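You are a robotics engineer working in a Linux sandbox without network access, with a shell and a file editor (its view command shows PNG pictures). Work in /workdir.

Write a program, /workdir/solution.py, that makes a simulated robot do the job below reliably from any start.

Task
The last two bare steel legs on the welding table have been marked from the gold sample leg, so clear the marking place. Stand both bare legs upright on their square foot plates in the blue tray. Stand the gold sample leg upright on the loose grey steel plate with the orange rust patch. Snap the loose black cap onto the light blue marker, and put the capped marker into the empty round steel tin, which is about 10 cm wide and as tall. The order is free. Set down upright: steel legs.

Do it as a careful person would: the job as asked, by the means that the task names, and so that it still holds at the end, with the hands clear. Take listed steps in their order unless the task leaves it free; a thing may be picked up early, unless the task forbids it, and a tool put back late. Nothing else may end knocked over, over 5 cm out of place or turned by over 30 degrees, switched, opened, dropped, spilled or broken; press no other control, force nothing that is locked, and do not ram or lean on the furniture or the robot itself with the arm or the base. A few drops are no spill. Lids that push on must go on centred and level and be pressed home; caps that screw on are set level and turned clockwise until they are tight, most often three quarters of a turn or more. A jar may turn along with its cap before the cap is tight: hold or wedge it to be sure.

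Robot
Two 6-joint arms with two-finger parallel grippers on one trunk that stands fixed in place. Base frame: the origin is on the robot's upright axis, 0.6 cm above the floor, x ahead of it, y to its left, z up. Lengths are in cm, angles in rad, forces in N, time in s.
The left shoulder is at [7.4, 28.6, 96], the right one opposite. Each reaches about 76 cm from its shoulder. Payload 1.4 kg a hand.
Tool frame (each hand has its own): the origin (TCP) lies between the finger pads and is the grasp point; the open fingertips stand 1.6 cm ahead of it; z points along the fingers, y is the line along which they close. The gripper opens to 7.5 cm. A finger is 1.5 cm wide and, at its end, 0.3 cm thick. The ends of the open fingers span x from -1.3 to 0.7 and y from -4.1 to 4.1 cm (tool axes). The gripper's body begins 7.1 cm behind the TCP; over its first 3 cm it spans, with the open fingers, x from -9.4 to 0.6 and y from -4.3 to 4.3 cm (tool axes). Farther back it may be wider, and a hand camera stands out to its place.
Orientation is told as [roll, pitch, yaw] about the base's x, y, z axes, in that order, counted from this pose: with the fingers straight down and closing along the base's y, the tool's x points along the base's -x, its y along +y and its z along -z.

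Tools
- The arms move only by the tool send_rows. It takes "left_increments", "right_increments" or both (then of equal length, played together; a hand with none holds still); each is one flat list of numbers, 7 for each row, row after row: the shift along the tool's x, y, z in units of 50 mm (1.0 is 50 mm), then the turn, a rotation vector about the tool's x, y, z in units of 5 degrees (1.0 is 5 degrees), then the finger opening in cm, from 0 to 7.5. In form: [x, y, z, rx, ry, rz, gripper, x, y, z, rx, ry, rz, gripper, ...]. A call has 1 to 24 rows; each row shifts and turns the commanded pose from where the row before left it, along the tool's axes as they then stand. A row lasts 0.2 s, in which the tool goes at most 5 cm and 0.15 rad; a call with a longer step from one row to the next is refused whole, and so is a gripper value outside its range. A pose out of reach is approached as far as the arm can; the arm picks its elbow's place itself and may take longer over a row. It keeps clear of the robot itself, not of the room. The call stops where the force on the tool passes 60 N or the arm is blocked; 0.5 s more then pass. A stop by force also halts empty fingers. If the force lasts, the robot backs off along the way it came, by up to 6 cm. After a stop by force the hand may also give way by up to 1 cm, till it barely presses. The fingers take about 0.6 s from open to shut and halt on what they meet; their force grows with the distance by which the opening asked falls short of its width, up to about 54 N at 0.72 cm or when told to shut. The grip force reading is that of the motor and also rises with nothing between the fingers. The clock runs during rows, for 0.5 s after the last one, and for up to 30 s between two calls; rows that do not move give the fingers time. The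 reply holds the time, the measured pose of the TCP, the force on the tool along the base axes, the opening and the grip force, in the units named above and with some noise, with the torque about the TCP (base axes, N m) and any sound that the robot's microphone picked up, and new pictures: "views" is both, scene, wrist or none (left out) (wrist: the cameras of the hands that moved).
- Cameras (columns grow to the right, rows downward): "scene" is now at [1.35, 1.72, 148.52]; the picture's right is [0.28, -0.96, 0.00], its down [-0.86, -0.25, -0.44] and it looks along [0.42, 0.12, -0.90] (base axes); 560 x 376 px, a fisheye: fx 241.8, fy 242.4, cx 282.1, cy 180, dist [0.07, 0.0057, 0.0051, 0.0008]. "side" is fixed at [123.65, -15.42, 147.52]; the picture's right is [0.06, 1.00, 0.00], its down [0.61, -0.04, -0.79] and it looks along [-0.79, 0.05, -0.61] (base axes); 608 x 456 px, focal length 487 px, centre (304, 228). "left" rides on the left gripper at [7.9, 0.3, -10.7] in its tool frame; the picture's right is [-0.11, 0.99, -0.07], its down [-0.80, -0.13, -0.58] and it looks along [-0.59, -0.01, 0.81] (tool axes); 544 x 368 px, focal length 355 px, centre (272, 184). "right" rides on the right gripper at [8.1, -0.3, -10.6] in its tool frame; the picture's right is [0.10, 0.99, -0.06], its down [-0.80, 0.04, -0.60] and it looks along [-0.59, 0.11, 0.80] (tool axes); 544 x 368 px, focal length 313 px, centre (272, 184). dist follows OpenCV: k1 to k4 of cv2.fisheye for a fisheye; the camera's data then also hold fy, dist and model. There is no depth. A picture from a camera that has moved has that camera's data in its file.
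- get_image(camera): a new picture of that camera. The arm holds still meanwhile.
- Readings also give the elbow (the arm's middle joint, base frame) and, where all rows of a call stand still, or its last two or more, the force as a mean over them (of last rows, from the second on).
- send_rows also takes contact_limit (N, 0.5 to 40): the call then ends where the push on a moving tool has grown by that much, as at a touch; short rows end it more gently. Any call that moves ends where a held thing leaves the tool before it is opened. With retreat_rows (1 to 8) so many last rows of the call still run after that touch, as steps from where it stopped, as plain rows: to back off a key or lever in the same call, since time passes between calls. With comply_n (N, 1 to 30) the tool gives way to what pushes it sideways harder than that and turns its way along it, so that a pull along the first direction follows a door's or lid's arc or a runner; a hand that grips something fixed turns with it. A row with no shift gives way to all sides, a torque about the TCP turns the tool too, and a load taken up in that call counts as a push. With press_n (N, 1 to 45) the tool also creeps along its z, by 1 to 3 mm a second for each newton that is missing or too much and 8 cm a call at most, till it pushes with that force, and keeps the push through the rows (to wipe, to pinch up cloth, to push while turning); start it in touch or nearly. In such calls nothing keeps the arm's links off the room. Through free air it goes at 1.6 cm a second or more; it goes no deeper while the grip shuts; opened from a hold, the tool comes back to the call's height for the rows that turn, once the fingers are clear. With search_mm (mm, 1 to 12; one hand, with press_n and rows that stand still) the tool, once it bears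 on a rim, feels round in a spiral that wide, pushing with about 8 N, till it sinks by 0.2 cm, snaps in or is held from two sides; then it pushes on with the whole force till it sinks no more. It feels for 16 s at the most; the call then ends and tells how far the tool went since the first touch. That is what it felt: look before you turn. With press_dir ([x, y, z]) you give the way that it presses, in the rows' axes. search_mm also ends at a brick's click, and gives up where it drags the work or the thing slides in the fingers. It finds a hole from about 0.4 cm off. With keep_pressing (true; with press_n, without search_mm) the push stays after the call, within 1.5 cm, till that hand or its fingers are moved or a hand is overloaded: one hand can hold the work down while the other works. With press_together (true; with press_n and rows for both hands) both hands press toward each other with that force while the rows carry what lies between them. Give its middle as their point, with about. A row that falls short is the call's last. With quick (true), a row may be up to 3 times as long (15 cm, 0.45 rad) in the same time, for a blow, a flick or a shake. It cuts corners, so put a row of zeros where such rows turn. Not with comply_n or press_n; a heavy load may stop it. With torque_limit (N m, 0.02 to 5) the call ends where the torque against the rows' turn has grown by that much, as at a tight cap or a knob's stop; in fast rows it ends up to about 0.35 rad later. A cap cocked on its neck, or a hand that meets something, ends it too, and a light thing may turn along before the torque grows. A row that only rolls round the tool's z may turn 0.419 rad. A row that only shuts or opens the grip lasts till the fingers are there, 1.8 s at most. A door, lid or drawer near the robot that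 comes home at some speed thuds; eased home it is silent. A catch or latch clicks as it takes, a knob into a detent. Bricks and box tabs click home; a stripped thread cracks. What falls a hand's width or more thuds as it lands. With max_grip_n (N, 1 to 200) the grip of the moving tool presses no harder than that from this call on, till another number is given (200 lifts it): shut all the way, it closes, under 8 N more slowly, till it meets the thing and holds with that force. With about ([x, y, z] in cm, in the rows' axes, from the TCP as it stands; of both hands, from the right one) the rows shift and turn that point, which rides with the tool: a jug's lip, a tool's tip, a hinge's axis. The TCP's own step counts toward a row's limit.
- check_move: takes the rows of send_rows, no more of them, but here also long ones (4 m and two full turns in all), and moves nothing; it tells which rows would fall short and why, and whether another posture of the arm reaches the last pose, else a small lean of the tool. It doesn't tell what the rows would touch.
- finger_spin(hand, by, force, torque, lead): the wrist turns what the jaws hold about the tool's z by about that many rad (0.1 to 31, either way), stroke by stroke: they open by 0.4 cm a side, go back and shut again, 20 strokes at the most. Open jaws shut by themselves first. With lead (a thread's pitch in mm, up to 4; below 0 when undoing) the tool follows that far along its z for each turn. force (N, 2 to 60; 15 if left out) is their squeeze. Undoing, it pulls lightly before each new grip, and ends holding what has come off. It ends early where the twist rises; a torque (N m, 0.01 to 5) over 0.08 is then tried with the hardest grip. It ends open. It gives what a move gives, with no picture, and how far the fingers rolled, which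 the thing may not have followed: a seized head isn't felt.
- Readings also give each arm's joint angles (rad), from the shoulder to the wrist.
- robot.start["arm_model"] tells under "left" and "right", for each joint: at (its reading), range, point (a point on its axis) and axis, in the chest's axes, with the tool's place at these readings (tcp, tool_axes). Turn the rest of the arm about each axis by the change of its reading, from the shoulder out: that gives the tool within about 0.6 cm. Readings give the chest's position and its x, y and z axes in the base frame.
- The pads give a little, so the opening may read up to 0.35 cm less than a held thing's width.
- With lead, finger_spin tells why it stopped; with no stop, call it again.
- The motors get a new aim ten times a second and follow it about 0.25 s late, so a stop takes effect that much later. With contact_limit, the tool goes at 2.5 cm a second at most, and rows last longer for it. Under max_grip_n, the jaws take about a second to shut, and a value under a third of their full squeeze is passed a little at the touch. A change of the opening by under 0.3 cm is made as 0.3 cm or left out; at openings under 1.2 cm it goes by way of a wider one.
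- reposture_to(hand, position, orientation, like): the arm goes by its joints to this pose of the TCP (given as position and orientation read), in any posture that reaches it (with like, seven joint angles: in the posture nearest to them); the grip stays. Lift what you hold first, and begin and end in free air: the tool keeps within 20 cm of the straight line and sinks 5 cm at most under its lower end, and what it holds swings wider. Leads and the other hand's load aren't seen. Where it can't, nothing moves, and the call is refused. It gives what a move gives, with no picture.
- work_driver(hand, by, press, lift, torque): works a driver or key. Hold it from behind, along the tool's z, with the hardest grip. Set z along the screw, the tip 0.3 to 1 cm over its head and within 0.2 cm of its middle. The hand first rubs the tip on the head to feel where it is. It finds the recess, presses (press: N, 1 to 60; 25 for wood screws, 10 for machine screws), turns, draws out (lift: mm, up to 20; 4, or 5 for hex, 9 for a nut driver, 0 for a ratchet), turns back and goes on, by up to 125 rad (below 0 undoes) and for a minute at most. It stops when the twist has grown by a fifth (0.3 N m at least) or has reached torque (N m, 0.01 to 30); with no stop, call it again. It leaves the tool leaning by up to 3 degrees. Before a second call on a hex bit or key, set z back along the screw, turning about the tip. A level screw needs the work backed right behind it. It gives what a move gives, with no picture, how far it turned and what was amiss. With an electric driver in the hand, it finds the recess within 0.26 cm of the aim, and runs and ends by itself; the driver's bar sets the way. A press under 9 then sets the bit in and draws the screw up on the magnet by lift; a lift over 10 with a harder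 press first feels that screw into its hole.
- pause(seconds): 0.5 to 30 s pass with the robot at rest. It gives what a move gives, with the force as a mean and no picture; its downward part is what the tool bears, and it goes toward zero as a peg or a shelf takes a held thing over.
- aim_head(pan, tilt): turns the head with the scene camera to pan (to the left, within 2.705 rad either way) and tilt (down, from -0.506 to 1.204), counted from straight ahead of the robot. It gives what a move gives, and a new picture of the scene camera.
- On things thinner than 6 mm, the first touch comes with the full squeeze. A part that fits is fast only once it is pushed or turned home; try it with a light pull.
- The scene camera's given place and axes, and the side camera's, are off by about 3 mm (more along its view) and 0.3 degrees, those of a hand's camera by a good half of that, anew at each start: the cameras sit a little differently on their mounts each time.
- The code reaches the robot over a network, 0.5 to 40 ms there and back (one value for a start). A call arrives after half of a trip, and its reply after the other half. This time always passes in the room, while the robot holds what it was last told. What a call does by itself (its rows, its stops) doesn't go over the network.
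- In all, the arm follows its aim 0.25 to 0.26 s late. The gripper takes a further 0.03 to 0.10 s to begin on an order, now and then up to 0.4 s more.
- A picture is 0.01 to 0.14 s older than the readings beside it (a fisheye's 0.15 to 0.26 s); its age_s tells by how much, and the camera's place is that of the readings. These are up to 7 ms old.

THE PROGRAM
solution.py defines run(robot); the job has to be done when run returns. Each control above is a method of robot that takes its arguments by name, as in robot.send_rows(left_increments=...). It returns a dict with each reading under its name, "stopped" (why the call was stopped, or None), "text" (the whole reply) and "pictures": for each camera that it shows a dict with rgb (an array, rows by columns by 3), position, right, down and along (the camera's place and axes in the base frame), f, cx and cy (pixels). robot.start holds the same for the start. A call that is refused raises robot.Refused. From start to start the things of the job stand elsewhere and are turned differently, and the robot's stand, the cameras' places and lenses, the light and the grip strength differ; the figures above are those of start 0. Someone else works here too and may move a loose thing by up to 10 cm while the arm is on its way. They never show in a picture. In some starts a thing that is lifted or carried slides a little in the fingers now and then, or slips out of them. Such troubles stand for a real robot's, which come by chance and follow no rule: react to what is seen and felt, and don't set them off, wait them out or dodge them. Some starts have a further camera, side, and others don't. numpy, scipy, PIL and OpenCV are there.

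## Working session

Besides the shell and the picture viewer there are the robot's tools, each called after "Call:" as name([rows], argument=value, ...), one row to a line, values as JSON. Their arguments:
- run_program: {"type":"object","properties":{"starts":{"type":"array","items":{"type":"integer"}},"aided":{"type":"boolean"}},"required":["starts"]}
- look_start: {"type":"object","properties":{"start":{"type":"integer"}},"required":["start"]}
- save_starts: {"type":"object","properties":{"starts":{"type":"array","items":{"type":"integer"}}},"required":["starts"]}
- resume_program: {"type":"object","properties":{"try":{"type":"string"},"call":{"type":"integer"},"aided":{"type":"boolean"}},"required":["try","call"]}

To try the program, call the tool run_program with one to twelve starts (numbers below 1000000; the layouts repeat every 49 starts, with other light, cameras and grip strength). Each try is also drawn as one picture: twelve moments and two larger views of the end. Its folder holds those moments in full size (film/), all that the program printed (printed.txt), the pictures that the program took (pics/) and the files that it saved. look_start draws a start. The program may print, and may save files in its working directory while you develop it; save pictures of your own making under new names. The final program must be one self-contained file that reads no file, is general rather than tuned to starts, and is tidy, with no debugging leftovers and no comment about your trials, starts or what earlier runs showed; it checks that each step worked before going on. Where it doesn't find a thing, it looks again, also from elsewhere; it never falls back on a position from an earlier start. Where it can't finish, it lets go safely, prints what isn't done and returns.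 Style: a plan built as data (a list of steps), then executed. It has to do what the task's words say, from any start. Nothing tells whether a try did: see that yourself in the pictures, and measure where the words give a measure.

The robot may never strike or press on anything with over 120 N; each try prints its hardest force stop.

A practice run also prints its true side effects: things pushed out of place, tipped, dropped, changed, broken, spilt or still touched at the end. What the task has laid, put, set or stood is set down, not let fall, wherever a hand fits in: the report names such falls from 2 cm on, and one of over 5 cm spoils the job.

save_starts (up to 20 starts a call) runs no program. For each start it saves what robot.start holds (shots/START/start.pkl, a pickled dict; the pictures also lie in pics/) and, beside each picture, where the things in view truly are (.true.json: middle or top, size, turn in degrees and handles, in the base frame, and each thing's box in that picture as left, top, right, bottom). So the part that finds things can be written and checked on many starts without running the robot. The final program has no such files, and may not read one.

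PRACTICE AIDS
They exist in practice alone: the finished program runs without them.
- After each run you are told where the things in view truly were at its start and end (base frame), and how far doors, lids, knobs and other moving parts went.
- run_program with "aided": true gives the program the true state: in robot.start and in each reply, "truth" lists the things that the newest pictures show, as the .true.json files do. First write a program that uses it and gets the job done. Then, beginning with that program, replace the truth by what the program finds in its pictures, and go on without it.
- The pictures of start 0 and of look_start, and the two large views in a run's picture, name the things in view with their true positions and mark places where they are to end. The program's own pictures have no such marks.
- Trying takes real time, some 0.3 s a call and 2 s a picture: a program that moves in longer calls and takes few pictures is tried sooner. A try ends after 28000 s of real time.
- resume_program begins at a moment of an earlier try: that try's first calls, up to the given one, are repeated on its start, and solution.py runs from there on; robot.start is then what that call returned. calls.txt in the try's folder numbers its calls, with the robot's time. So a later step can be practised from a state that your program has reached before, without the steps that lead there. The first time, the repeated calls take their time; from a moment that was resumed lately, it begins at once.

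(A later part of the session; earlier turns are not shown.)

```bash
cd /workdir && cat src/35_estimate* src/40_arm* src/50_scene*
```

```text
# ---------------------------------------------------------------- what isn't known exactly

class Estimate:
    """One Gaussian over the errors of cameras and arms, the table's height and the things' poses."""

    def __init__(self):
        self.mean, self.covariance = np.zeros(0), np.zeros((0, 0))

    def add(self, spread):
        slots = np.arange(len(spread)) + len(self.mean)
        self.mean, self.covariance = np.pad(self.mean, (0, len(spread))), np.pad(self.covariance, (0, len(spread)))
        self.fade(slots, spread, 0)
        return slots

    def fade(self, slots, spread, kept):
        """Keep only this part of what is known about the slots."""
        self.mean[slots] *= kept
        self.covariance[slots] *= kept
        self.covariance[:, slots] *= kept
        self.loosen(slots, np.multiply(spread, np.sqrt(1 - kept ** 2)))

    def loosen(self, slots, spread):
        self.covariance[slots, slots] += np.square(spread)

    def slopes(self, function, state):
        """Derivatives of a function of stacked states; the first axis runs over the state."""
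        return (function(state + 1e-5 * np.eye(len(state))) - function(state)) / 1e-5

    def weigh(self, state, rows, misses):
        """Mean and covariance given measurements of unit noise that are linear round the state."""
        shared = self.covariance @ rows.T
        gain = np.linalg.solve(rows @ shared + np.eye(len(rows)), shared.T).T
        covariance = self.covariance - gain @ shared.T
        return self.mean + gain @ (misses + rows @ (state - self.mean)), (covariance + covariance.T) / 2

    def impose(self, function, noise):
        """Take in that a function of the state is zero within this noise."""
        rows = self.slopes(function, self.mean).T
        self.mean, self.covariance = self.weigh(self.mean, rows / noise, -function(self.mean) / noise)

    def explore(self, state, pixels, score):
        """The likely state near this one with the best score, sought along the directions
        that move the pixels most."""
        values, vectors = np.linalg.eigh(self.covariance)
        root = vectors * np.sqrt(values.clip(0))
        motion = self.slopes(pixels, state).reshape(len(state), -1).T @ root
        _, sizes, axes = np.linalg.svd(motion / np.sqrt(len(motion) / 2), full_matrices=False)
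        sizes, axes = sizes[:6], axes[:6] @ root.T
        chance = np.random.default_rng(0)
        count = int(np.clip(60 * np.prod(np.maximum(sizes / 2, 1)), 300, 9000))
        trials = 1.4 * chance.normal(size=(count, len(sizes)))
        for step in (3, 2, 1.5, 1, 0.5, 0):
            merits = score(state + trials @ axes, step < 2) - 0.25 * dot(trials, trials)
            best = trials[np.argsort(-merits)[:24]]
            trials = best + np.minimum(step / sizes, 0.7) * chance.normal(size=(20,) + best.shape)
            trials = np.vstack([best, *trials])
        return state + best[0] @ axes


# ---------------------------------------------------------------- the arms

STIFFNESS = np.array([8000.0, 8000, 8000, 1000, 1000, 1000])  # N cm per rad
FRICTION = np.array([5, 14, 9, 8, 8, 7]) / 1000  # rad by which a joint trails its command
JOINT_ERROR = (0.025, 0.035, 0.045, 0.055, 0.055, 0.05)
DRIFT = (0.15, 0.15, 0.15, 0.007, 0.007, 0.007)
OPEN = 7.5


class Setback(Exception):
    """Something didn't go as it should; the step is begun anew."""


class Link:
    """The robot, with its latest readings and the sounds heard so far."""

    def __init__(self, robot):
        self.robot, self.reading, self.sounds = robot, dict(robot.start), ""

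    def call(self, name, **arguments):
        try:
            reply = getattr(self.robot, name)(**arguments)
        except self.robot.Refused as refusal:
            raise Setback(f"{name} was refused: {refusal}") from None
        self.reading.update(reply)
        self.sounds += str(reply.get("heard") or "")
        return reply

    def drive(self, ways):
        """Command each of the arms through its poses, all in step."""
        for first in range(0, min(map(len, ways.values())), 24):
            reply = self.call("send_rows", **{arm.side + "_increments": arm.rows(poses[first:first + 24])
                                              for arm, poses in ways.items()})
            if reply["stopped"] or "out of reach" in reply["text"]:
                for arm in ways:
                    arm.halt()
                raise Setback(reply["stopped"] or "a pose was out of reach")


class Arm:
    """One arm. Its poses are true ones: the readings corrected by what the cameras have shown.
    The soft joints are commanded ahead of the goal by their friction and by the force to put out."""

    def __init__(self, link, estimate, side):
        self.link, self.estimate, self.side = link, estimate, side
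        self.kinematics = Kinematics(link.reading, side)
        self.command = read_pose(link.reading, side)
        self.camera = inv(self.command) @ told_pose(link.reading["pictures"][side])
        self.goal = self.seen_from = self.angles
        self.opening, self.held, self.trim = OPEN, None, np.zeros(6)
        self.unload()
        self.offsets, self.shift, self.drift = map(estimate.add, (JOINT_ERROR, [0.2] * 3, DRIFT))
        middle = hand_pose(self.kinematics.base + (44, 0, -16), 0, 0.3)
        angles = self.kinematics.angles(middle)
        estimate.impose(lambda state: (self.pose_at(angles, state) - middle)[..., :3, 3], 0.5)

    @property
    def angles(self):
        return self.kinematics.angles(read_pose(self.link.reading, self.side))

    @property
    def gap(self):
        return self.link.reading[self.side + "_finger_gap"]

    @property
    def pose(self):
        return self.pose_at(self.angles, self.estimate.mean)

    @property
    def aim(self):
        return self.pose_at(self.goal, self.estimate.mean)

    @property
    def error(self):
        return (self.pose - self.aim)[:3, 3]

    @property
    def softness(self):
        """How far the tool sinks under a newton."""
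        return self.aim[2, 3] - self.pose_at(self.goal - self.give(self.goal), self.estimate.mean)[2, 3]

    def pose_at(self, angles, state):
        pose = self.kinematics.pose(angles + state[..., self.offsets])
        return shifted(pose, state[..., self.shift]) @ nudge(state[..., self.drift])

    def angles_for(self, poses):
        state = self.estimate.mean
        poses = shifted(poses @ inv(nudge(state[self.drift])), -state[self.shift])
        return self.kinematics.angles(poses) - state[self.offsets]

    def balls(self, hand):
        return np.vstack([link_balls(self.kinematics, self.angles), carried(self.pose, hand)])

    def age(self):
        """Part of the readings' error changes with the posture."""
        self.estimate.fade(self.drift, DRIFT, 0.98 * np.exp(-norm(self.angles - self.seen_from)))
        self.seen_from = self.angles

    def unload(self):
        """The arm puts out the force lift at the lift point of its tool, along the lift way."""
        self.lift, self.lift_point, self.lift_way = 0.0, np.zeros(3), UP

    def give(self, angles):
        """How far each joint yields for a newton put out."""
        return self.kinematics.torques(angles + self.estimate.mean[self.offsets], self.lift_point, self.lift_way) / STIFFNESS

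    def friction(self, angles):
        return 0.85 * FRICTION + 0.07 * abs(self.lift * self.give(angles))

    def commands(self, angles, lifts):
        angles = np.array(angles)
        return self.kinematics.pose(angles + self.trim + np.reshape(lifts, (-1, 1)) * self.give(angles))

    def rows(self, poses):
        steps, self.command = inv([self.command, *poses[:-1]]) @ poses, poses[-1]
        return np.c_[steps[:, :3, 3] / 5, turn_vector(steps[:, :3, :3]) / np.radians(5),
                     np.full(len(steps), self.opening)].ravel().tolist()

    def send(self, angles, lifts=None):
        stations = [self.command, *self.commands(angles, self.lift if lifts is None else lifts)]
        self.link.drive({self: np.vstack([straight(a, b, 4.4) for a, b in zip(stations, stations[1:])])})

    def halt(self):
        """Make the pose that the arm has got to its commanded one."""
        reading = self.link.reading
        self.command, self.goal = read_pose(reading, self.side), self.angles
        self.lift = max(self.lift, 0) * (self.gap > 0.6)
        self.link.call("reposture_to", hand=self.side, position=reading[self.side + "_position"],
                       orientation=reading[self.side + "_orientation"])

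    def follow(self, poses, lift=None):
        """Go through the poses, while the upward force put out changes evenly to lift."""
        commands, lead, previous = [], 0, self.angles
        for angles in self.angles_for(np.array(poses)):
            lead = np.clip(lead + (angles - previous) / 0.003, -1, 1)
            commands.append(angles + lead * self.friction(angles))
            previous = angles
        lift = self.lift if lift is None else lift
        lifts = np.r_[np.linspace(self.lift, lift, len(commands) + 1)[1:], [lift] * 3]
        self.trim *= np.exp(-(norm(previous - self.goal) / 0.6) ** 2)
        self.goal, self.lift = previous, lift
        self.send(commands + [commands[-1]] * 2 + [self.goal], lifts)

    def move(self, pose, step=1.5, lift=None):
        self.follow(straight(self.aim, pose, step), lift)

    def settle(self, tolerance=0.1, trimming=(0.2, 0.7, 0.7, 0.7, 0.7)):
        """Jog the joints that are left short of the goal, and trim their commands by what they miss."""
        for part in trimming:
            distance, angle = apart(self.pose, self.aim)
            if max(distance, 12 * angle) < tolerance:
                break
            miss = self.goal - self.angles
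            self.trim = np.clip(self.trim + part * miss, -0.025, 0.025)
            jog = self.goal + self.friction(self.goal) * np.clip(miss / 0.0015, -1, 1)
            self.send([jog, jog, self.goal])

    def weigh(self):
        """Match the force put out to the load, by how far the tool hangs below its aim."""
        for _ in range(3):
            self.settle(0.4, (0, 0))
            if abs(self.error[2]) < 0.3:
                break
            self.follow([self.aim] * 2, np.clip(self.lift - 0.8 * self.error[2] / self.softness, 2, 14))

    def fingers(self, opening):
        self.opening = opening
        self.send([self.goal] * 5)

    def touch(self, distance, doubt=2.0):
        """Go down by about this distance till something holds the tool up, and rest there; False if nothing does.
        What the tool stays behind is taken off the force put out, so that it keeps its slant."""
        weight, level = self.lift, self.aim[2, 3] - distance
        bearing = 1.3 + 0.25 * weight * self.softness
        while self.aim[2, 3] > level - doubt:
            self.move(shifted(self.aim, -np.clip(self.aim[2, 3] - level, 0.55 * bearing, 3) * UP), 0.6)
            lag = self.error[2]
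            self.goal, self.lift = self.angles_for(shifted(self.aim, lag * UP)), self.lift - lag / self.softness
            if (weight - self.lift) * self.softness > bearing and lag > 0.35 * bearing:
                self.send([self.goal], np.array([max(self.lift, 0)]))
                self.lift = max(self.lift, 0)
                return True
        self.lift = weight
        return False


# ---------------------------------------------------------------- the scene

TABLE_GUESS, TABLE_DOUBT = 72.0, 1.5
REACH = 91
FINGER_HULLS = [np.vstack([grid((0.9, -1), (-0.1, 0.55), [1.9]), grid((1.1, -4.5), (-0.1, 1.0), [-1.2])]),
                np.vstack([grid((1.1, -4.5), (-0.1, 1.0), [-1.2]), grid([1.4], (-0.1, 3), (-4.3, -6.6)),
                           grid([-9.4], (-0.1, 3), (-5.1, -6.6))])]
PALM_CORNERS = grid((-9.4, 0.8), (-4.6, 4.6), (-6.4, -9))
BALL_CORNERS = unit(grid(*[(-1, 0, 1)] * 3))


def best_first(trials):
    return sorted(trials, key=lambda trial: -trial[0])


class Thing:
    """A thing of the job. Its pose is kept from the table top, or from the hand that holds it."""

    def __init__(self, scene, name, kind):
        self.scene, self.name, self.kind = scene, name, kind
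        self.slots, self.size = scene.estimate.add(np.ones(6)), scene.estimate.add([0.015])
        self.local = self.holder = self.grasp = self.last_seen = None
        self.sure, self.right_way_round = False, 0.0

    @property
    def known(self):
        return self.local is not None

    @property
    def heavy(self):
        return self.kind.grip.weight > 0

    @property
    def pose(self):
        return self.pose_in(self.scene.estimate.mean)

    @property
    def place(self):
        return self.pose[:3, 3]

    @property
    def solids(self):
        pose = self.pose
        return [solid.at(pose) for solid in self.kind.solids]

    def pose_in(self, state):
        if self.holder:
            parent = self.holder.pose_at(self.holder.angles, state)
        else:
            parent = frame((TABLE_GUESS + state[..., self.scene.height]) * UP)
        return parent @ self.local @ nudge(state[..., self.slots])

    def lose(self):
        if self.holder:
            self.holder.held = None
        self.local, self.holder, self.sure = None, None, False

    def rests(self, pose, doubt):
        """Note that the thing rests at about this place."""
        self.lose()
        self.local = flat(*pose[:2, 3], self.scene.floor_at(pose[:2, 3]) + self.kind.rest, yaw_of(pose))
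        self.scene.estimate.fade(self.slots, (doubt, doubt, 0.04, 0.004, 0.004, doubt / 8), 0)

    def held_by(self, arm, grasp):
        """Note that the arm holds the thing by this pose of the tool in the thing's frame."""
        self.lose()
        self.local, self.holder, arm.held = inv(grasp), arm, self
        self.grasp = norm(self.kind.grip.grasps - grasp, axis=(1, 2)).argmin()
        self.scene.estimate.fade(self.slots, (0.4, 0.05, 0.12, 0, 0.03, 0.015), 0)

    def slid(self, distance):
        """Note that the thing hangs this much lower in the fingers."""
        self.local = inv(self.holder.pose) @ shifted(self.pose, -distance * UP)

    def weigh_direction(self, evidence):
        """Take in how much a picture speaks for its lying this way round."""
        self.right_way_round = 0.4 * abs(self.right_way_round) + evidence
        if self.right_way_round < 0:
            self.rests(self.pose @ flat(0, 0, 0, np.pi), 0.3)


@dataclass
class Match:
    """How a thing fits a picture, and the estimate that would follow from it."""
    thing: Thing
    local: np.ndarray
    mean: np.ndarray
    covariance: np.ndarray
    shown: float = 0.0
    merit: float = 0.0

    @property
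    def good(self):
        return self.merit > 0.42

    @property
    def weight(self):
        return self.shown * (self.merit - 0.3)

    def believe(self):
        estimate = self.thing.scene.estimate
        self.thing.local, estimate.mean, estimate.covariance = self.local, self.mean.copy(), self.covariance.copy()


class Scene:
    """Where the things are, as the pictures have shown them."""

    def __init__(self, link, kinds):
        self.link, self.estimate = link, Estimate()
        self.height = self.estimate.add([TABLE_DOUBT])
        self.head = np.array(link.reading["pictures"]["scene"]["position"])
        self.arms = {side: Arm(link, self.estimate, side) for side in SIDES}
        self.mounts = {side: self.estimate.add([0.15] * 3 + [0.003] * 3) for side in SIDES}
        self.mounts["scene"] = self.estimate.add([0.3, 0.3, 0.5] + [0.006] * 3)
        self.things = {name: Thing(self, name, kind) for name, kind in kinds.items()}

    @property
    def table(self):
        return TABLE_GUESS + self.estimate.mean[self.height[0]]

    def resting(self, but=()):
        return [thing for thing in self.things.values() if thing.known and not thing.holder and thing not in but]

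    def solids(self, but=()):
        return TRUNK + [solid for thing in self.things.values() if thing.known and thing not in but
                        for solid in thing.solids]

    def floor_at(self, place):
        """How far over the table a thing at this place stands."""
        foot = np.array([*place, self.table + 0.1])
        return max([thing.kind.floor for thing in self.resting() if thing.solids[-1].distance(foot) < 0.2], default=0)

    def intrudes(self, thing, state):
        """Whether the thing would reach into one whose place is sure."""
        solids = [solid for other in self.resting(but=[thing]) if other.sure for solid in other.solids]
        return bool(thing.kind.grip) and clearance(carried(thing.pose_in(state)[None], thing.kind.grip.balls), solids)[0] < -0.7

    def space(self, arm, opening, floor=-np.inf, but=()):
        """The free space for an arm among the things."""
        return Space(arm.kinematics, self.estimate.mean[arm.offsets], self.solids(but), floor, opening)

    def space_now(self, arm, floor):
        """The free space for an arm as it is, with what it holds."""
        space = self.space(arm, max(arm.gap, arm.opening), floor, but=[arm.held])
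        if arm.held:
            space.load = carried(arm.held.local, arm.held.kind.grip.balls)
        return space

    def felt_table(self, arm):
        """Take in that this arm's fingertips rest on the table."""
        _, tilt, lean = hand_turns(arm.pose)
        angles, drop = arm.angles, fingertip_drop(tilt) + abs(lean) * arm.gap / 2
        arm.age()
        self.estimate.impose(
            lambda state: arm.pose_at(angles, state)[..., 2, 3:] - drop - TABLE_GUESS - state[..., self.height], 0.15)

    def camera_pose(self, view, state):
        pose = view.told_pose @ nudge(state[..., self.mounts[view.camera]])
        if view.camera in SIDES:
            arm = self.arms[view.camera]
            angles = arm.angles
            pose = arm.pose_at(angles, state) @ inv(arm.kinematics.pose(angles)) @ pose
        return pose

    def relative(self, view, thing, state):
        """From the thing's frame, at its true size, to the camera's."""
        sizing = 1 + state[..., None, thing.size] * (1, 1, 1, 0)
        return inv(self.camera_pose(view, state)) @ thing.pose_in(state) * sizing

    def view(self, camera, in_front=()):
        """A new picture, with the robot's own parts left out, except behind the things known to be in front."""
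        view = View(camera, self.link.call("get_image", camera=camera)["pictures"][camera])
        to_camera = inv(self.camera_pose(view, self.estimate.mean))
        own = self.arms.get(camera)
        for near in (False, True):
            for arm in (arm for arm in self.arms.values() if (arm is own) == near):
                arm.age()
                fingers = [(hull + (0, arm.gap / 2, 0)) * (1, sign, 1) for hull in FINGER_HULLS for sign in (-1, 1)]
                for corners in fingers + [PALM_CORNERS]:
                    view.mark(apply(to_camera @ arm.pose, corners))
                for ball in arm.balls(PALM_BALLS)[:6 if near else None]:
                    view.mark(apply(to_camera, ball[:3] + min(ball[3], 5) * BALL_CORNERS))
            for thing in (thing for thing in in_front if (thing.holder is own) == near):
                length, width, _ = thing.kind.solids[0].half + (0.4 if near else 1.0)
                start = -length if near else inv(thing.local)[0, 3] + 1.6
                view.mark(apply(to_camera @ thing.pose, grid((start, length), (-width, width), (-width, width))), free=1)
        top = apply(to_camera, grid(range(0, 80, 2), range(-60, 40, 2), [self.table]))
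        top = top[view.shows(top) & ~SHELF.at(to_camera).hides(top, np.zeros(3))]
        if len(top):
            view.table_colour = np.median(sample(view.colour, view.pixels(top)), 0)
        return view

    def edges(self, view, thing, state):
        """The thing's edges that nothing else hides, and how many its whole outline has."""
        to_thing = inv(thing.pose_in(state))
        eye = (to_thing @ self.camera_pose(view, state))[:3, 3]
        outline = thing.kind.outline(eye)
        return unhidden(outline, [solid.at(to_thing) for solid in self.solids(but=[thing])], eye), len(outline)

    def align(self, view, things, state):
        """The likely state in which these things' outlines lie best on the picture's edges."""
        parts, directions = [], []
        for thing in things:
            edges, relative = self.edges(view, thing, state)[0], self.relative(view, thing, state)
            edges = edges[(abs(view.pixels(apply(relative, edges.mean(1))) - view.centre) < view.centre + 30).all(1)]
            if len(edges):
                parts.append((thing, edges.mean(1)))
                directions.extend(view.direction(apply(relative, edges)))
        if len(directions) < 8:
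            return state

        def middles(states):
            return np.concatenate([apply(self.relative(view, thing, states), points) for thing, points in parts], -2)

        return self.estimate.explore(state, lambda states: view.pixels(middles(states)),
                                     lambda states, sharp: view.response(middles(states), directions, sharp).sum(-1))

    def match(self, view, thing, state):
        """Fit one thing to the picture, beginning near this state."""
        match = Match(thing, thing.local, self.align(view, [thing], state), self.estimate.covariance)
        edges, whole = self.edges(view, thing, match.mean)
        middles = edges.mean(1)
        for reach in (3, 2, 1.5, 1.5):
            relative = self.relative(view, thing, match.mean)
            seen = apply(relative, edges)
            shown = view.shows(seen.mean(1)).sum()
            if shown < 8:
                return match
            normals, shifts, clear = view.trace(seen, reach)
            slopes = self.estimate.slopes(
                lambda states: view.pixels(apply(self.relative(view, thing, states), middles)), match.mean)
            noise = 0.4 + 0.04 * view.focal[0] / norm(seen.mean(1), axis=1)
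            fitting = clear / (1 + (shifts / (reach * noise)) ** 4)
            weights = np.sqrt(fitting * min(1, 20 / shown)) / noise
            match.mean, match.covariance = self.estimate.weigh(
                match.mean, (dot(slopes, normals) * weights).T, shifts * weights)
        support = fitting + view.response(seen.mean(1), view.direction(seen), True)
        match.shown = shown / whole
        match.merit = support.sum() / 2 / (shown + 3) + 0.06 * view.likeness(thing.kind, relative)
        return match

    def check(self, view, things=None):
        """Bring the estimate up to date with a picture; tells how these things, or all resting ones, match it."""
        things = things or self.resting()
        for thing in self.resting():
            self.estimate.loosen(thing.slots, (0.08, 0.08, 0, 0, 0, 0.01))
        state = self.align(view, things, self.estimate.mean)
        matches = {thing: self.match(view, thing, state) for thing in things}
        for thing in sorted(matches, key=lambda thing: -matches[thing].merit * matches[thing].shown):
            if matches[thing].shown:
                matches[thing] = self.match(view, thing, state)
            if matches[thing].good:
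                matches[thing].believe()
                state = self.estimate.mean
        return matches

    def guesses(self, view, thing, around, radius, rivals):
        """Scores and poses, best first, where the picture looks most like the thing, clear of the rivals."""
        kind, camera = thing.kind, self.camera_pose(view, self.estimate.mean)
        step = 0.4 if view.camera in SIDES else 0.7
        places = grid(around[0] + span(radius, step), around[1] + span(radius, step), [self.table + kind.rest])
        reach = np.min([norm(places - arm.kinematics.base, axis=1) for arm in self.arms.values()], 0)
        places = places[(reach < REACH) & (norm((places - around)[:, :2], axis=1) < radius)]
        places = places[view.shows(apply(inv(camera), places)) & ~SHELF.hides(places, camera[:3, 3])]
        for rival in rivals:
            places = places[norm(places - rival.place, axis=1) > rival.kind.core + kind.core]
        first = replace(kind, cues=kind.cues[:1])
        likeness = [view.likeness(first, inv(camera) @ shifted(flat(0, 0, 0, yaw), places))
                    for yaw in np.arange(0, kind.period, 0.5)]
        places = places[np.max(likeness, 0) > 0.2]
        tiles, tile_of = np.unique(places // (17 * step), axis=0, return_inverse=True)
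        rough = best_first(trial for tile in range(len(tiles)) for trial in best_first(
            view.scan(kind, camera, places[tile_of == tile], np.arange(0, kind.period, 0.3 * step), False))[:10])
        shifts, turns = step * grid(span(1.2, 0.3), span(1.2, 0.3), [0]), step * span(0.2, 0.1)
        fine = [best_first(view.scan(kind, camera, pose[:3, 3] + shifts, yaw_of(pose) + turns, True))[0]
                for _, pose in rough[:80]]
        found = []
        for score, pose in best_first((score - 0.003 * norm(pose[:3, 3] - around), pose) for score, pose in fine):
            if all(norm((pose - better)[:3, 3]) > radius / 8 for _, better in found):
                found.append((score, pose))
        return found

    def seek(self, view, thing, around, radius, match=None):
        """Look for a better place for the thing than this match gives it; tells the best match."""
        before = Match(thing, thing.local, self.estimate.mean.copy(), self.estimate.covariance.copy())
        twins = [other for other in self.resting(but=[thing]) if other.kind.outline is thing.kind.outline]
        best, sure, least = before, thing.sure, match.weight + (0.06 if thing.sure else 0.03) if match else 0
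        for _, pose in self.guesses(view, thing, around, radius, twins)[:4]:
            if before.local is not None:
                known = yaw_of(before.local)
                pose = flat(*pose[:3, 3], known + wrap(yaw_of(pose) - known, thing.kind.period))
            thing.rests(pose, 1.0)
            trial = self.match(view, thing, self.estimate.mean)
            if trial.merit > 0.46 and trial.shown > 0.55 and trial.weight > least and not self.intrudes(thing, trial.mean):
                best, sure, least = trial, False, trial.weight
        best.believe()
        thing.sure = sure
        return match if match and best is before else best

    def update(self, camera, wanted=None):
        """Take a picture and follow the things in it, also where they have been moved."""
        view = self.view(camera)
        matches = self.check(view)
        for thing, match in matches.items():
            if thing is wanted or match.shown > 0.5 and match.merit < 0.4:
                match = matches[thing] = self.seek(view, thing, thing.place, 14, match)
            if thing.kind is CAP and match.good and match.shown > 0.9:
                relative = self.relative(view, thing, self.estimate.mean)
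                if relative[2, 3] < 45:
                    thing.weigh_direction(view.taper(relative))
        return matches
```

```bash
cd /workdir && cat src/60_plan* src/70_look*
```

```text
# ---------------------------------------------------------------- choosing grasps and places

LIFT = 3.0
OVER_ALL = LEG_HEIGHT + 1
CAP_ON_MARKER = flat(SEATED, 0, 0, np.pi)
HARDEST_PRESS = 40
FOOT_CORNERS = grid((-4.8, 4.8), (-4.8, 4.8), [0])


def backed(poses, distance=7.0):
    """The tool drawn back and up from a grasp."""
    return shifted(poses, distance * unit(UP - poses[..., :3, 2]))


@dataclass
class Goals:
    """Poses that a thing may be given, with their costs; it comes down to them from the hover height."""
    poses: np.ndarray
    costs: np.ndarray
    hover: float = LIFT
    opening: float = None

    def __post_init__(self):
        usable = np.isfinite(self.costs)
        self.poses, self.costs = self.poses[usable], self.costs[usable]


@dataclass
class Choice:
    """A way to take a thing; with a stop, it is set down at one of those places and taken anew."""
    cost: float
    thing: Thing
    arm: Arm
    grasp: np.ndarray
    stop: Goals = None


def foot_gaps(first, second):
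    """The gap between the feet of two legs, for each pair of their poses."""
    def one_way(a, b):
        corners = apply(inv(a)[:, None] @ b, FOOT_CORNERS)[..., :2]
        return np.maximum(corners.min(-2), -corners.max(-2)).max(-1) - 4.8
    return np.maximum(one_way(first, second), one_way(second, first).T)


class Planner:
    """Weighs the ways to take and to leave things. Cost tables run over arm, grasp and pose."""

    def __init__(self, scene):
        self.scene, self.arms = scene, list(scene.arms.values())
        self.ground, self.chance = None, np.random.default_rng(0)

    def note_ground(self):
        """Between the places where the things have been seen to stand, there is table."""
        self.ground = ConvexHull([thing.place[:2] for thing in self.scene.resting()])

    def inland(self, points):
        """How far within the known ground the outermost of each set of points lies."""
        return -(points[..., :2] @ self.ground.equations[:, :2].T + self.ground.equations[:, 2]).max((-1, -2))

    def on_table(self, thing, step=4.0):
        places = grid(*(np.arange(low, high, step) for low, high in zip(self.ground.min_bound, self.ground.max_bound)))
        poses = flat(*places.T[..., None], self.scene.table + thing.kind.rest, np.arange(0, 6.2, 0.3)).reshape(-1, 4, 4)
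        poses = poses[self.inland(carried(poses, thing.kind.grip.balls)) > -thing.kind.core - 1]
        room = clearance(carried(poses, thing.kind.grip.balls), self.scene.solids(but=[thing]))
        return Goals(poses, pinch(room, 1.5, 4.5) + 0.03 * norm(poses[:, :3, 3] - thing.place, axis=1))

    def on_support(self, leg, support, poses, costs, hover):
        poses = support.pose @ poses
        room = clearance(carried(poses, leg.kind.grip.balls), self.scene.solids(but=[leg, support]))
        return Goals(poses, costs + pinch(room, 0.6, 3), hover, 5.0)

    def on_plate(self, leg, plate):
        x, y, yaw = grid(span(3, 1.5), span(1.2, 1.2), np.arange(24) * np.pi / 12).T
        poses = flat(x, y, PLATE_TOP, yaw)
        overhang = (abs(apply(poses, FOOT_CORNERS)[..., :2]) - (7.5, 5.5)).max((1, 2))
        return self.on_support(leg, plate, poses, 5 * (overhang + 0.7) + 0.5 * abs(x), LIFT)

    def in_tray(self, leg, tray):
        x, y, yaw = grid((-7.5, -6, -3, 0, 3, 6, 7.5), (-5.4, -3, 0, 3, 5.4), np.arange(24) * np.pi / 12).T
        poses = flat(x, y, TRAY_FLOOR, yaw)
        margin = ((13.5, 10.5) - abs(apply(poses, FOOT_CORNERS)[..., :2])).min((1, 2))
        return self.on_support(leg, tray, poses, 1.5 * pinch(margin, 0.2, 2.4), 6.0)

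    def sharing_tray(self, leg, tray, next_leg):
        """Places in the tray, each dearer by the best place that it leaves for the next leg."""
        goals, later = self.in_tray(leg, tray), self.in_tray(next_leg, tray)
        leaving = self.leaving(next_leg, later)
        taking = self.taking(next_leg)
        costs = (leaving + np.minimum(taking, next_leg.kind.grip.costs + 4)[..., None]).min((0, 1))
        left = (costs + pinch(foot_gaps(goals.poses, later.poses), 0.9, 3)).min(1)
        return replace(goals, costs=goals.costs + np.minimum(left, 30) - min(left.min(), 30))

    def in_tin(self, tin):
        """The capped marker standing aslant on the tin's floor, on either end."""
        yaw, slope, flipped = grid(np.arange(0, 6.2, 0.26), (1.05, 1.2, 1.35), (0, 1)).T
        from_end = flat(np.where(flipped, CAPPED_END, MARKER_HALF), 0, 0, np.pi * flipped)
        foot = frame((-2.2, 0, TIN_FLOOR + 0.8), turn(np.outer(-slope, (0, 1, 0))))
        return Goals(tin.pose @ flat(0, 0, 0, yaw) @ foot @ from_end, 4 * (slope - 1.05), TIN_HEIGHT + 1, 3.0)

    def strain(self, arm, thing, grasps, goals):
        """The cost, by grasp and goal, of having the hand there and of coming and going."""
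        tools = (goals.poses @ grasps[:, None]).reshape(-1, 4, 4)
        ways = np.stack([tools, backed(tools), shifted(tools, goals.hover * UP)], 1)
        space = self.scene.space(arm, goals.opening or thing.kind.grip.opening, but=[thing])
        return space.strain(ways).reshape(len(grasps), -1) + goals.costs

    def leaving(self, thing, goals, grasps=None):
        grasps = thing.kind.grip.grasps if grasps is None else grasps
        return np.array([self.strain(arm, thing, grasps, goals) for arm in self.arms])

    def taking(self, thing):
        if thing.holder:
            costs = np.full((len(self.arms), len(thing.kind.grip.grasps)), np.inf)
            costs[self.arms.index(thing.holder), thing.grasp] = 0
            return costs
        return self.leaving(thing, Goals(thing.pose[None], np.zeros(1)))[..., 0] + thing.kind.grip.costs

    def capping(self, marker, cap):
        """For each way to share out marker and cap between the arms, what each grasp costs:
        they are held square, near the back, with the hands leaning away from each other."""
        costs = []
        for thing, back, least_tilt in ((marker, -3, 0.0), (cap, 0, 0.2)):
            grip = thing.kind.grip
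            heading, tilt, _ = hand_turns(grip.grasps)
            fit = (abs(heading) < 0.1) & (grip.costs < ROUGH) & (grip.grasps[:, 0, 3] < back)
            costs.append(np.where(fit, 0.5 * pinch(tilt, least_tilt, 0.5), np.inf))
        only = np.where(np.eye(2), 0, np.inf)[..., None]
        return [(costs[0] + first, costs[1] + second) for first, second in (only, only[::-1])]

    def meeting(self, marker, cap):
        """Poses, high over all things, in which the two hands hold the cap seated on the marker.
        The hands stand off to either side of the head's line of sight, and so clear of each other."""
        x, y, z, yaw, slope = grid((28, 34, 40), span(12, 6), (7, 13), span(0.6, 0.2), span(0.4, 0.2)).T
        yaw = yaw - np.sign(marker.holder.kinematics.base[1]) * np.pi / 2
        axes = flat(x, y, self.scene.table + OVER_ALL + z, yaw) @ nudge(np.outer(slope, (0, 0, 0, 0, 1, 0)))
        _, beside, above = apply(inv(axes), [self.scene.head])[:, 0].T
        rolls = np.outer((-1, 1), np.arange(0.7, 1.55, 0.1)).reshape(-1, 1)
        poses = axes @ nudge((rolls - np.arctan2(beside, above))[..., None] * (0, 0, 0, 1, 0, 0))
        tools, costs = [], []
        for thing, seats, play in ((marker, poses, (-4, 4)), (cap, poses @ CAP_ON_MARKER, [])):
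            arm, seats = thing.holder, seats.reshape(-1, 4, 4)
            space = self.scene.space(arm, OPEN, self.scene.table + OVER_ALL, but=[marker, cap])
            ways = seats[:, None] @ frame([(0, 0, 0), *grid([-5], play, play)]) @ inv(thing.local)
            angles = arm.kinematics.angles(ways[:, 0])
            give = HARDEST_PRESS * arm.kinematics.torques(angles, thing.local[:3, 3], seats[:, :3, 0]) / STIFFNESS
            strain = space.strain(ways) + pinch(space.margin(angles + give), 0.0, 0.1) + 6 * abs(give).max(1)
            tools.append(ways[:, 0].reshape(poses.shape))
            costs.append(strain.reshape(len(rolls), -1))
        sights = apply(axes, [(SEATED, 0, 0)])[:, 0] - self.scene.head
        behind = self.scene.head + sights * (self.scene.table - self.scene.head[2]) / sights[:, 2:]
        backdrop = np.any([solid.hides(behind, self.scene.head) for solid in self.scene.solids(but=[marker, cap])], 0)
        costs = ((costs[0] + 1.5 * backdrop + self.chance.uniform(0, 0.6, len(axes)))[:, None]
                 + costs[1] + 0.5 * pinch(abs(rolls), 0.6, 1.3) + np.where(rolls * rolls.T < 0, 0, np.inf)[..., None])
        first, second, axis = cheapest(costs, "place for the hands to meet")
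        return tools[0][first, axis], tools[1][second, axis]

    def choose(self, thing, finish):
        """The best way to take the thing, given what it costs to finish with each arm and grasp."""
        taking = self.taking(thing)
        costs, stop = taking + finish, None
        least = taking.min() + (finish + thing.kind.grip.costs).min() + 2.5
        if costs.min() > least:
            spots = self.on_table(thing, 6.0 if thing.heavy else 4.0)
            between = self.leaving(thing, replace(spots, costs=0 * spots.costs))
            onward = (between + (finish + thing.kind.grip.costs)[..., None]).min((0, 1)) + spots.costs + 2.5
            relayed = taking + (between + onward).min(-1, initial=np.inf)
            if relayed.min() < costs.min():
                costs, stop = relayed, replace(spots, costs=onward)
        arm, grasp = np.unravel_index(costs.argmin(), costs.shape)
        return Choice(costs.min(), thing, self.arms[arm], thing.kind.grip.grasps[grasp], stop)


def cheapest(costs, what):
    if not np.isfinite(costs).any():
        raise Setback(f"there is no {what}")
    return np.unravel_index(costs.argmin(), costs.shape)


# ---------------------------------------------------------------- going and looking

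SIGHT = unit(np.array([0, -0.24, 1]))
LOW_CARRY, HIGH_CARRY = 2.0, 4.5


class Worker:
    """Moves the hands about, looks for things, and takes them up and sets them down."""

    def __init__(self, robot, kinds):
        self.link = Link(robot)
        self.scene = Scene(self.link, kinds)
        self.planner = Planner(self.scene)
        self.arms = self.planner.arms

    def travel(self, arm, goal):
        thing, start = arm.held, arm.aim
        floor = self.scene.table + (0 if self.planner.ground else OVER_ALL)
        space, heavy = self.scene.space_now(arm, floor), bool(thing and thing.heavy)
        space.solids += [Cluster(other.balls(hand_balls(other.gap))) for other in self.arms if other is not arm]
        if heavy:
            standing = floor + inv(thing.local)[2, 3]
            start = shifted(start, (max(goal[2, 3], standing + HIGH_CARRY) - start[2, 3]) * UP)
        for gap in (1.8, 1.0) if thing else (5.0, 2.5, 1.0):
            poses = space.route(start, goal, gap, level=heavy)
            if poses is not None and heavy:
                heights = np.where(self.planner.inland(carried(poses, space.load)) > -5, LOW_CARRY, HIGH_CARRY)
                return self.carry(arm, space.lowered(poses, standing + heights - 0.3, 1.6))
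            if poses is not None:
                return arm.follow(poses[1:])
        raise Setback(f"there is no free way for the {arm.side} arm")

    def carry(self, arm, poses):
        """Take a leg along the poses, a few at a time. If it catches, it has slid down in the fingers."""
        arm.move(poses[0])
        for part in np.array_split(poses[1:], (len(poses) + 1) // 3):
            before = arm.aim
            arm.follow(part)
            if norm(arm.error) > 2.8:
                arm.follow([*part[::-1], before, *straight(before, shifted(before, 3 * UP), 1)])
                arm.held.slid(3)
                raise Setback(f"the {arm.held.name} caught on something")

    def park(self, but=None):
        """Take the hands out of the way; one that holds a thing stays over the table."""
        for arm in self.arms:
            reach, azimuth = (33, 0.75) if arm.held else (26, 2.2)
            base = flat(*arm.kinematics.base, np.sign(arm.kinematics.base[1]) * azimuth)
            pose = base @ hand_pose((reach, 0, 5), 0, 0.25)
            if arm is not but and apart(arm.aim, pose)[0] > 5:
                self.travel(arm, pose)

    def go(self, arm, goal):
        self.park(but=arm)
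        self.travel(arm, goal)

    def viewpoints(self, arm, target, shunned):
        """Tool poses, high over all things, from which the hand's camera faces the target; with their costs."""
        heading, tilt, height = grid(np.arange(0, 6.2, 0.15), np.arange(-0.3, 0.9, 0.1), (4.5, 8)).T
        poses = hand_pose(np.outer(self.scene.table + OVER_ALL + height, UP), heading, tilt)
        cameras = poses @ arm.camera
        rays = cameras[:, :3, :3] @ SIGHT
        distances = (target[2] - cameras[:, 2, 3]) / rays[:, 2]
        eyes = target - distances[:, None] * rays
        poses = shifted(poses, eyes - cameras[:, :3, 3])
        costs = self.scene.space_now(arm, self.scene.table + OVER_ALL - 2).strain(poses[:, None]) + 3 * bool(arm.held)
        costs += 0.12 * distances + 0.25 * norm(arm.kinematics.angles(poses) - arm.goal, axis=1)
        blinds = self.scene.solids(but=[thing for thing in self.scene.resting() if norm(thing.place - target) < 4])
        for point in target + ring(3, 3, 0, 6):
            costs += 0.7 * np.any([solid.hides(eyes, point) for solid in blinds], 0)
        for eye in shunned:
            costs += 4 * np.exp(-(norm(eyes - eye, axis=1) / 14) ** 2)
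        return poses, costs

    def look_at(self, target, shunned=(), arms=None):
        """Bring a hand's camera to bear on the target, away from the shunned viewpoints; tells which arm."""
        arms = arms or self.arms
        poses, costs = map(np.array, zip(*(self.viewpoints(arm, target, shunned) for arm in arms)))
        choice = cheapest(costs, "place to look from")
        arm = arms[choice[0]]
        arm.opening = 0 if arm.held else OPEN
        self.go(arm, poses[choice])
        return arm

    def confirm(self, thing, arms=None):
        """Whether a hand's camera shows the whole thing at or near its supposed place."""
        shunned = []
        for attempt in range(4):
            arm = self.look_at(thing.place, shunned, arms)
            before = thing.place
            match = self.scene.update(arm.side, thing)[thing]
            stayed = norm(thing.place - before) < 2.5
            thing.sure = bool(match.merit > 0.44 and match.shown > 0.65 and stayed)
            if thing.sure:
                thing.last_seen = thing.place
            if thing.sure or attempt and match.merit < 0.38:
                break
            shunned.append((arm.pose @ arm.camera)[:3, 3])
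        return thing.sure

    def middle(self):
        places = [thing.place for thing in self.scene.resting()]
        return np.mean(places or [(50, 0, self.scene.table)], 0)

    def spot(self, view, thing):
        """Poses, best first, where the head's picture seems to show the thing."""
        guesses = self.scene.guesses(view, thing, self.middle(), 70, self.scene.resting(but=[thing]))
        return [pose for score, pose in guesses[:3] if score > 0.2]

    def locate(self, thing):
        """Get a close look at the thing: where it was, where the head sees it, or wherever a hand does."""
        self.free_hands(but=[arm.held for arm in self.arms if arm.held and not arm.held.heavy])
        if thing.known and self.confirm(thing):
            return
        start = 0.5 * self.middle() if thing.last_seen is None else thing.last_seen
        thing.lose()
        self.park()
        for pose in self.spot(self.scene.view("scene"), thing):
            thing.rests(pose, 1.0)
            if self.confirm(thing):
                return
            thing.lose()
        places = self.middle() + grid(span(45, 15), span(45, 15), [0])
        for place in sorted(places[SHELF.distance(places + 8 * UP) > 1], key=lambda place: norm((place - start)[:2]))[:14]:
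            with suppress(Setback):
                view = self.scene.view(self.look_at(place).side)
                self.scene.check(view)
                if self.scene.seek(view, thing, place, 22).good and self.confirm(thing):
                    return
            thing.lose()
        raise Setback(f"the {thing.name} is nowhere to be seen")

    def survey(self):
        """Find all the things with the head, and make sure of each with a hand's camera."""
        self.park()
        self.link.call("aim_head", pan=0.0, tilt=0.95)
        view, things = self.scene.view("scene"), list(self.scene.things.values())
        for thing in things:
            for pose in [] if thing.known else self.spot(view, thing)[:1]:
                thing.rests(pose, 1.0)
        self.scene.check(view)
        for arm in self.arms:
            with suppress(Setback):
                self.scene.check(self.scene.view(self.look_at(self.middle(), arms=[arm]).side))
        for thing in sorted(things, key=lambda thing: not thing.known):
            if not thing.sure:
                self.locate(thing)
        self.planner.note_ground()

    def recheck(self, arm, thing, cameras, must_see=True):
        """Refine the thing's place from where the arm stands; a setback if it is no longer there."""
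        before = thing.pose
        for camera in cameras:
            match = self.scene.update(camera)[thing]
            distance, angle = apart(before, thing.pose)
            if distance > 2.5 or angle > 0.3 and thing.kind.period > 1:
                raise Setback(f"the {thing.name} has moved")
            if match.good or match.shown > 0.2 and match.merit > 0.3 + 0.15 * match.shown:
                return
            must_see = must_see or match.shown > 0.5 and match.merit < 0.22 + 0.15 * match.shown
        if must_see:
            thing.sure = False
            raise Setback(f"the {thing.name} isn't seen in its place")

    def take(self, arm, thing, grasp):
        grip = thing.kind.grip
        arm.opening = grip.opening
        self.go(arm, backed(thing.pose @ grasp))
        self.recheck(arm, thing, (arm.side, "scene"))
        goal = thing.pose @ grasp
        arm.move(backed(goal, 5))
        arm.move(goal if grip.weight else shifted(goal, 0.8 * UP), 1)
        arm.settle()
        if not grip.weight and arm.touch(0.8):
            self.scene.felt_table(arm)
        arm.fingers(0)
        if not 0.8 < arm.gap < 2.5:
            self.let_go(arm, grip.opening)
            raise Setback(f"the fingers missed the {thing.name}")
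        thing.held_by(arm, grasp)
        arm.lift_point = apply(thing.local, [grip.balance])[0]
        arm.follow([arm.aim] * 3, grip.weight)
        arm.move(shifted(arm.aim, (LOW_CARRY if grip.weight else LIFT) * UP), 0.7)
        if grip.weight:
            arm.weigh()

    def let_go(self, arm, opening):
        arm.follow([arm.aim] * 3, 0.0)
        arm.unload()
        if arm.held:
            arm.held.rests(arm.held.pose, 0.7)
        arm.fingers(opening)
        arm.move(backed(arm.aim), 1)

    def put(self, arm, goals, support=None):
        """Set the held thing down at the best of the goals, which go with the support if that has shifted."""
        thing = arm.held
        grasp = inv(thing.local)
        pose = goals.poses[cheapest(self.planner.strain(arm, thing, grasp[None], goals)[0], f"place for the {thing.name}")]
        self.go(arm, shifted(pose @ grasp, goals.hover * UP))
        if support:
            before = support.pose
            self.recheck(arm, support, (arm.side, "scene"), must_see=False)
            pose = support.pose @ inv(before) @ pose
        hover = shifted(pose @ grasp, goals.hover * UP)
        arm.move(hover)
        arm.settle(0.2)
        landed = arm.touch(goals.hover, 5.5)
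        excess = thing.place[2] - pose[2, 3]
        if not landed or support and excess > 2.6:
            arm.move(shifted(hover, 2 * UP))
            if landed:
                thing.slid(min(excess, 3))
                support.sure = False
            raise Setback(f"the {thing.name} didn't come down where it should")
        self.let_go(arm, goals.opening or thing.kind.grip.opening)
        self.scene.check(self.scene.view(arm.side))

    def free_hands(self, but=()):
        for arm in self.arms:
            if arm.held and arm.held not in but:
                self.put(arm, self.planner.on_table(arm.held))

    def fetch(self, things, finishes):
        """Get the things into the hands, with grasps that suit what is to come. For each way to go on,
        finishes tells what it costs with each thing, by arm and grasp."""
        self.free_hands(but=things)
        for thing in things:
            thing.sure = False
        for _ in range(4 * len(things)):
            for thing in things:
                if not (thing.holder or thing.sure):
                    self.locate(thing)
            ways = [list(map(self.planner.choose, things, tables)) for tables in finishes()]
            best, = cheapest(np.array([sum(choice.cost for choice in way) for way in ways]), "fitting grasp")
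            due = [choice for choice in ways[best] if choice.stop or not choice.thing.holder]
            if not due:
                return
            choice = min(due, key=lambda choice: not choice.stop)
            if choice.arm.held is not choice.thing:
                self.free_hands(but=[thing for thing in things if thing is not choice.arm.held])
                self.take(choice.arm, choice.thing, choice.grasp)
            if choice.stop:
                self.put(choice.arm, choice.stop)
            elif len(due) == 1:
                return
        raise Setback("no fitting grasp was got")

    def bring(self, thing, goals, support):
        """Put the thing at one of the goals on the support; these are worked out anew as the scene changes."""
        if not (support.sure and thing.holder and thing.heavy):
            self.locate(support)
        self.fetch([thing], lambda: [[self.planner.leaving(thing, goals()).min(-1, initial=np.inf)]])
        self.put(thing.holder, goals(), support)

    def recover(self):
        """After a setback: note what has left the fingers, and draw the hands back."""
        for arm in self.arms:
            if arm.held and arm.gap < 0.6:
                arm.held.rests(arm.held.pose, 1.5)
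                arm.unload()
                arm.move(backed(arm.aim, 3))

    def withdraw(self):
        """Set down what is held, on a free place or else right below, and take the hands away."""
        with suppress(Setback):
            self.recover()
            self.free_hands()
        for arm in self.arms:
            with suppress(Setback):
                self.recover()
                if arm.held and arm.touch(arm.held.place[2] - self.scene.table):
                    self.let_go(arm, arm.held.kind.grip.opening)
        with suppress(Setback):
            self.park()
```

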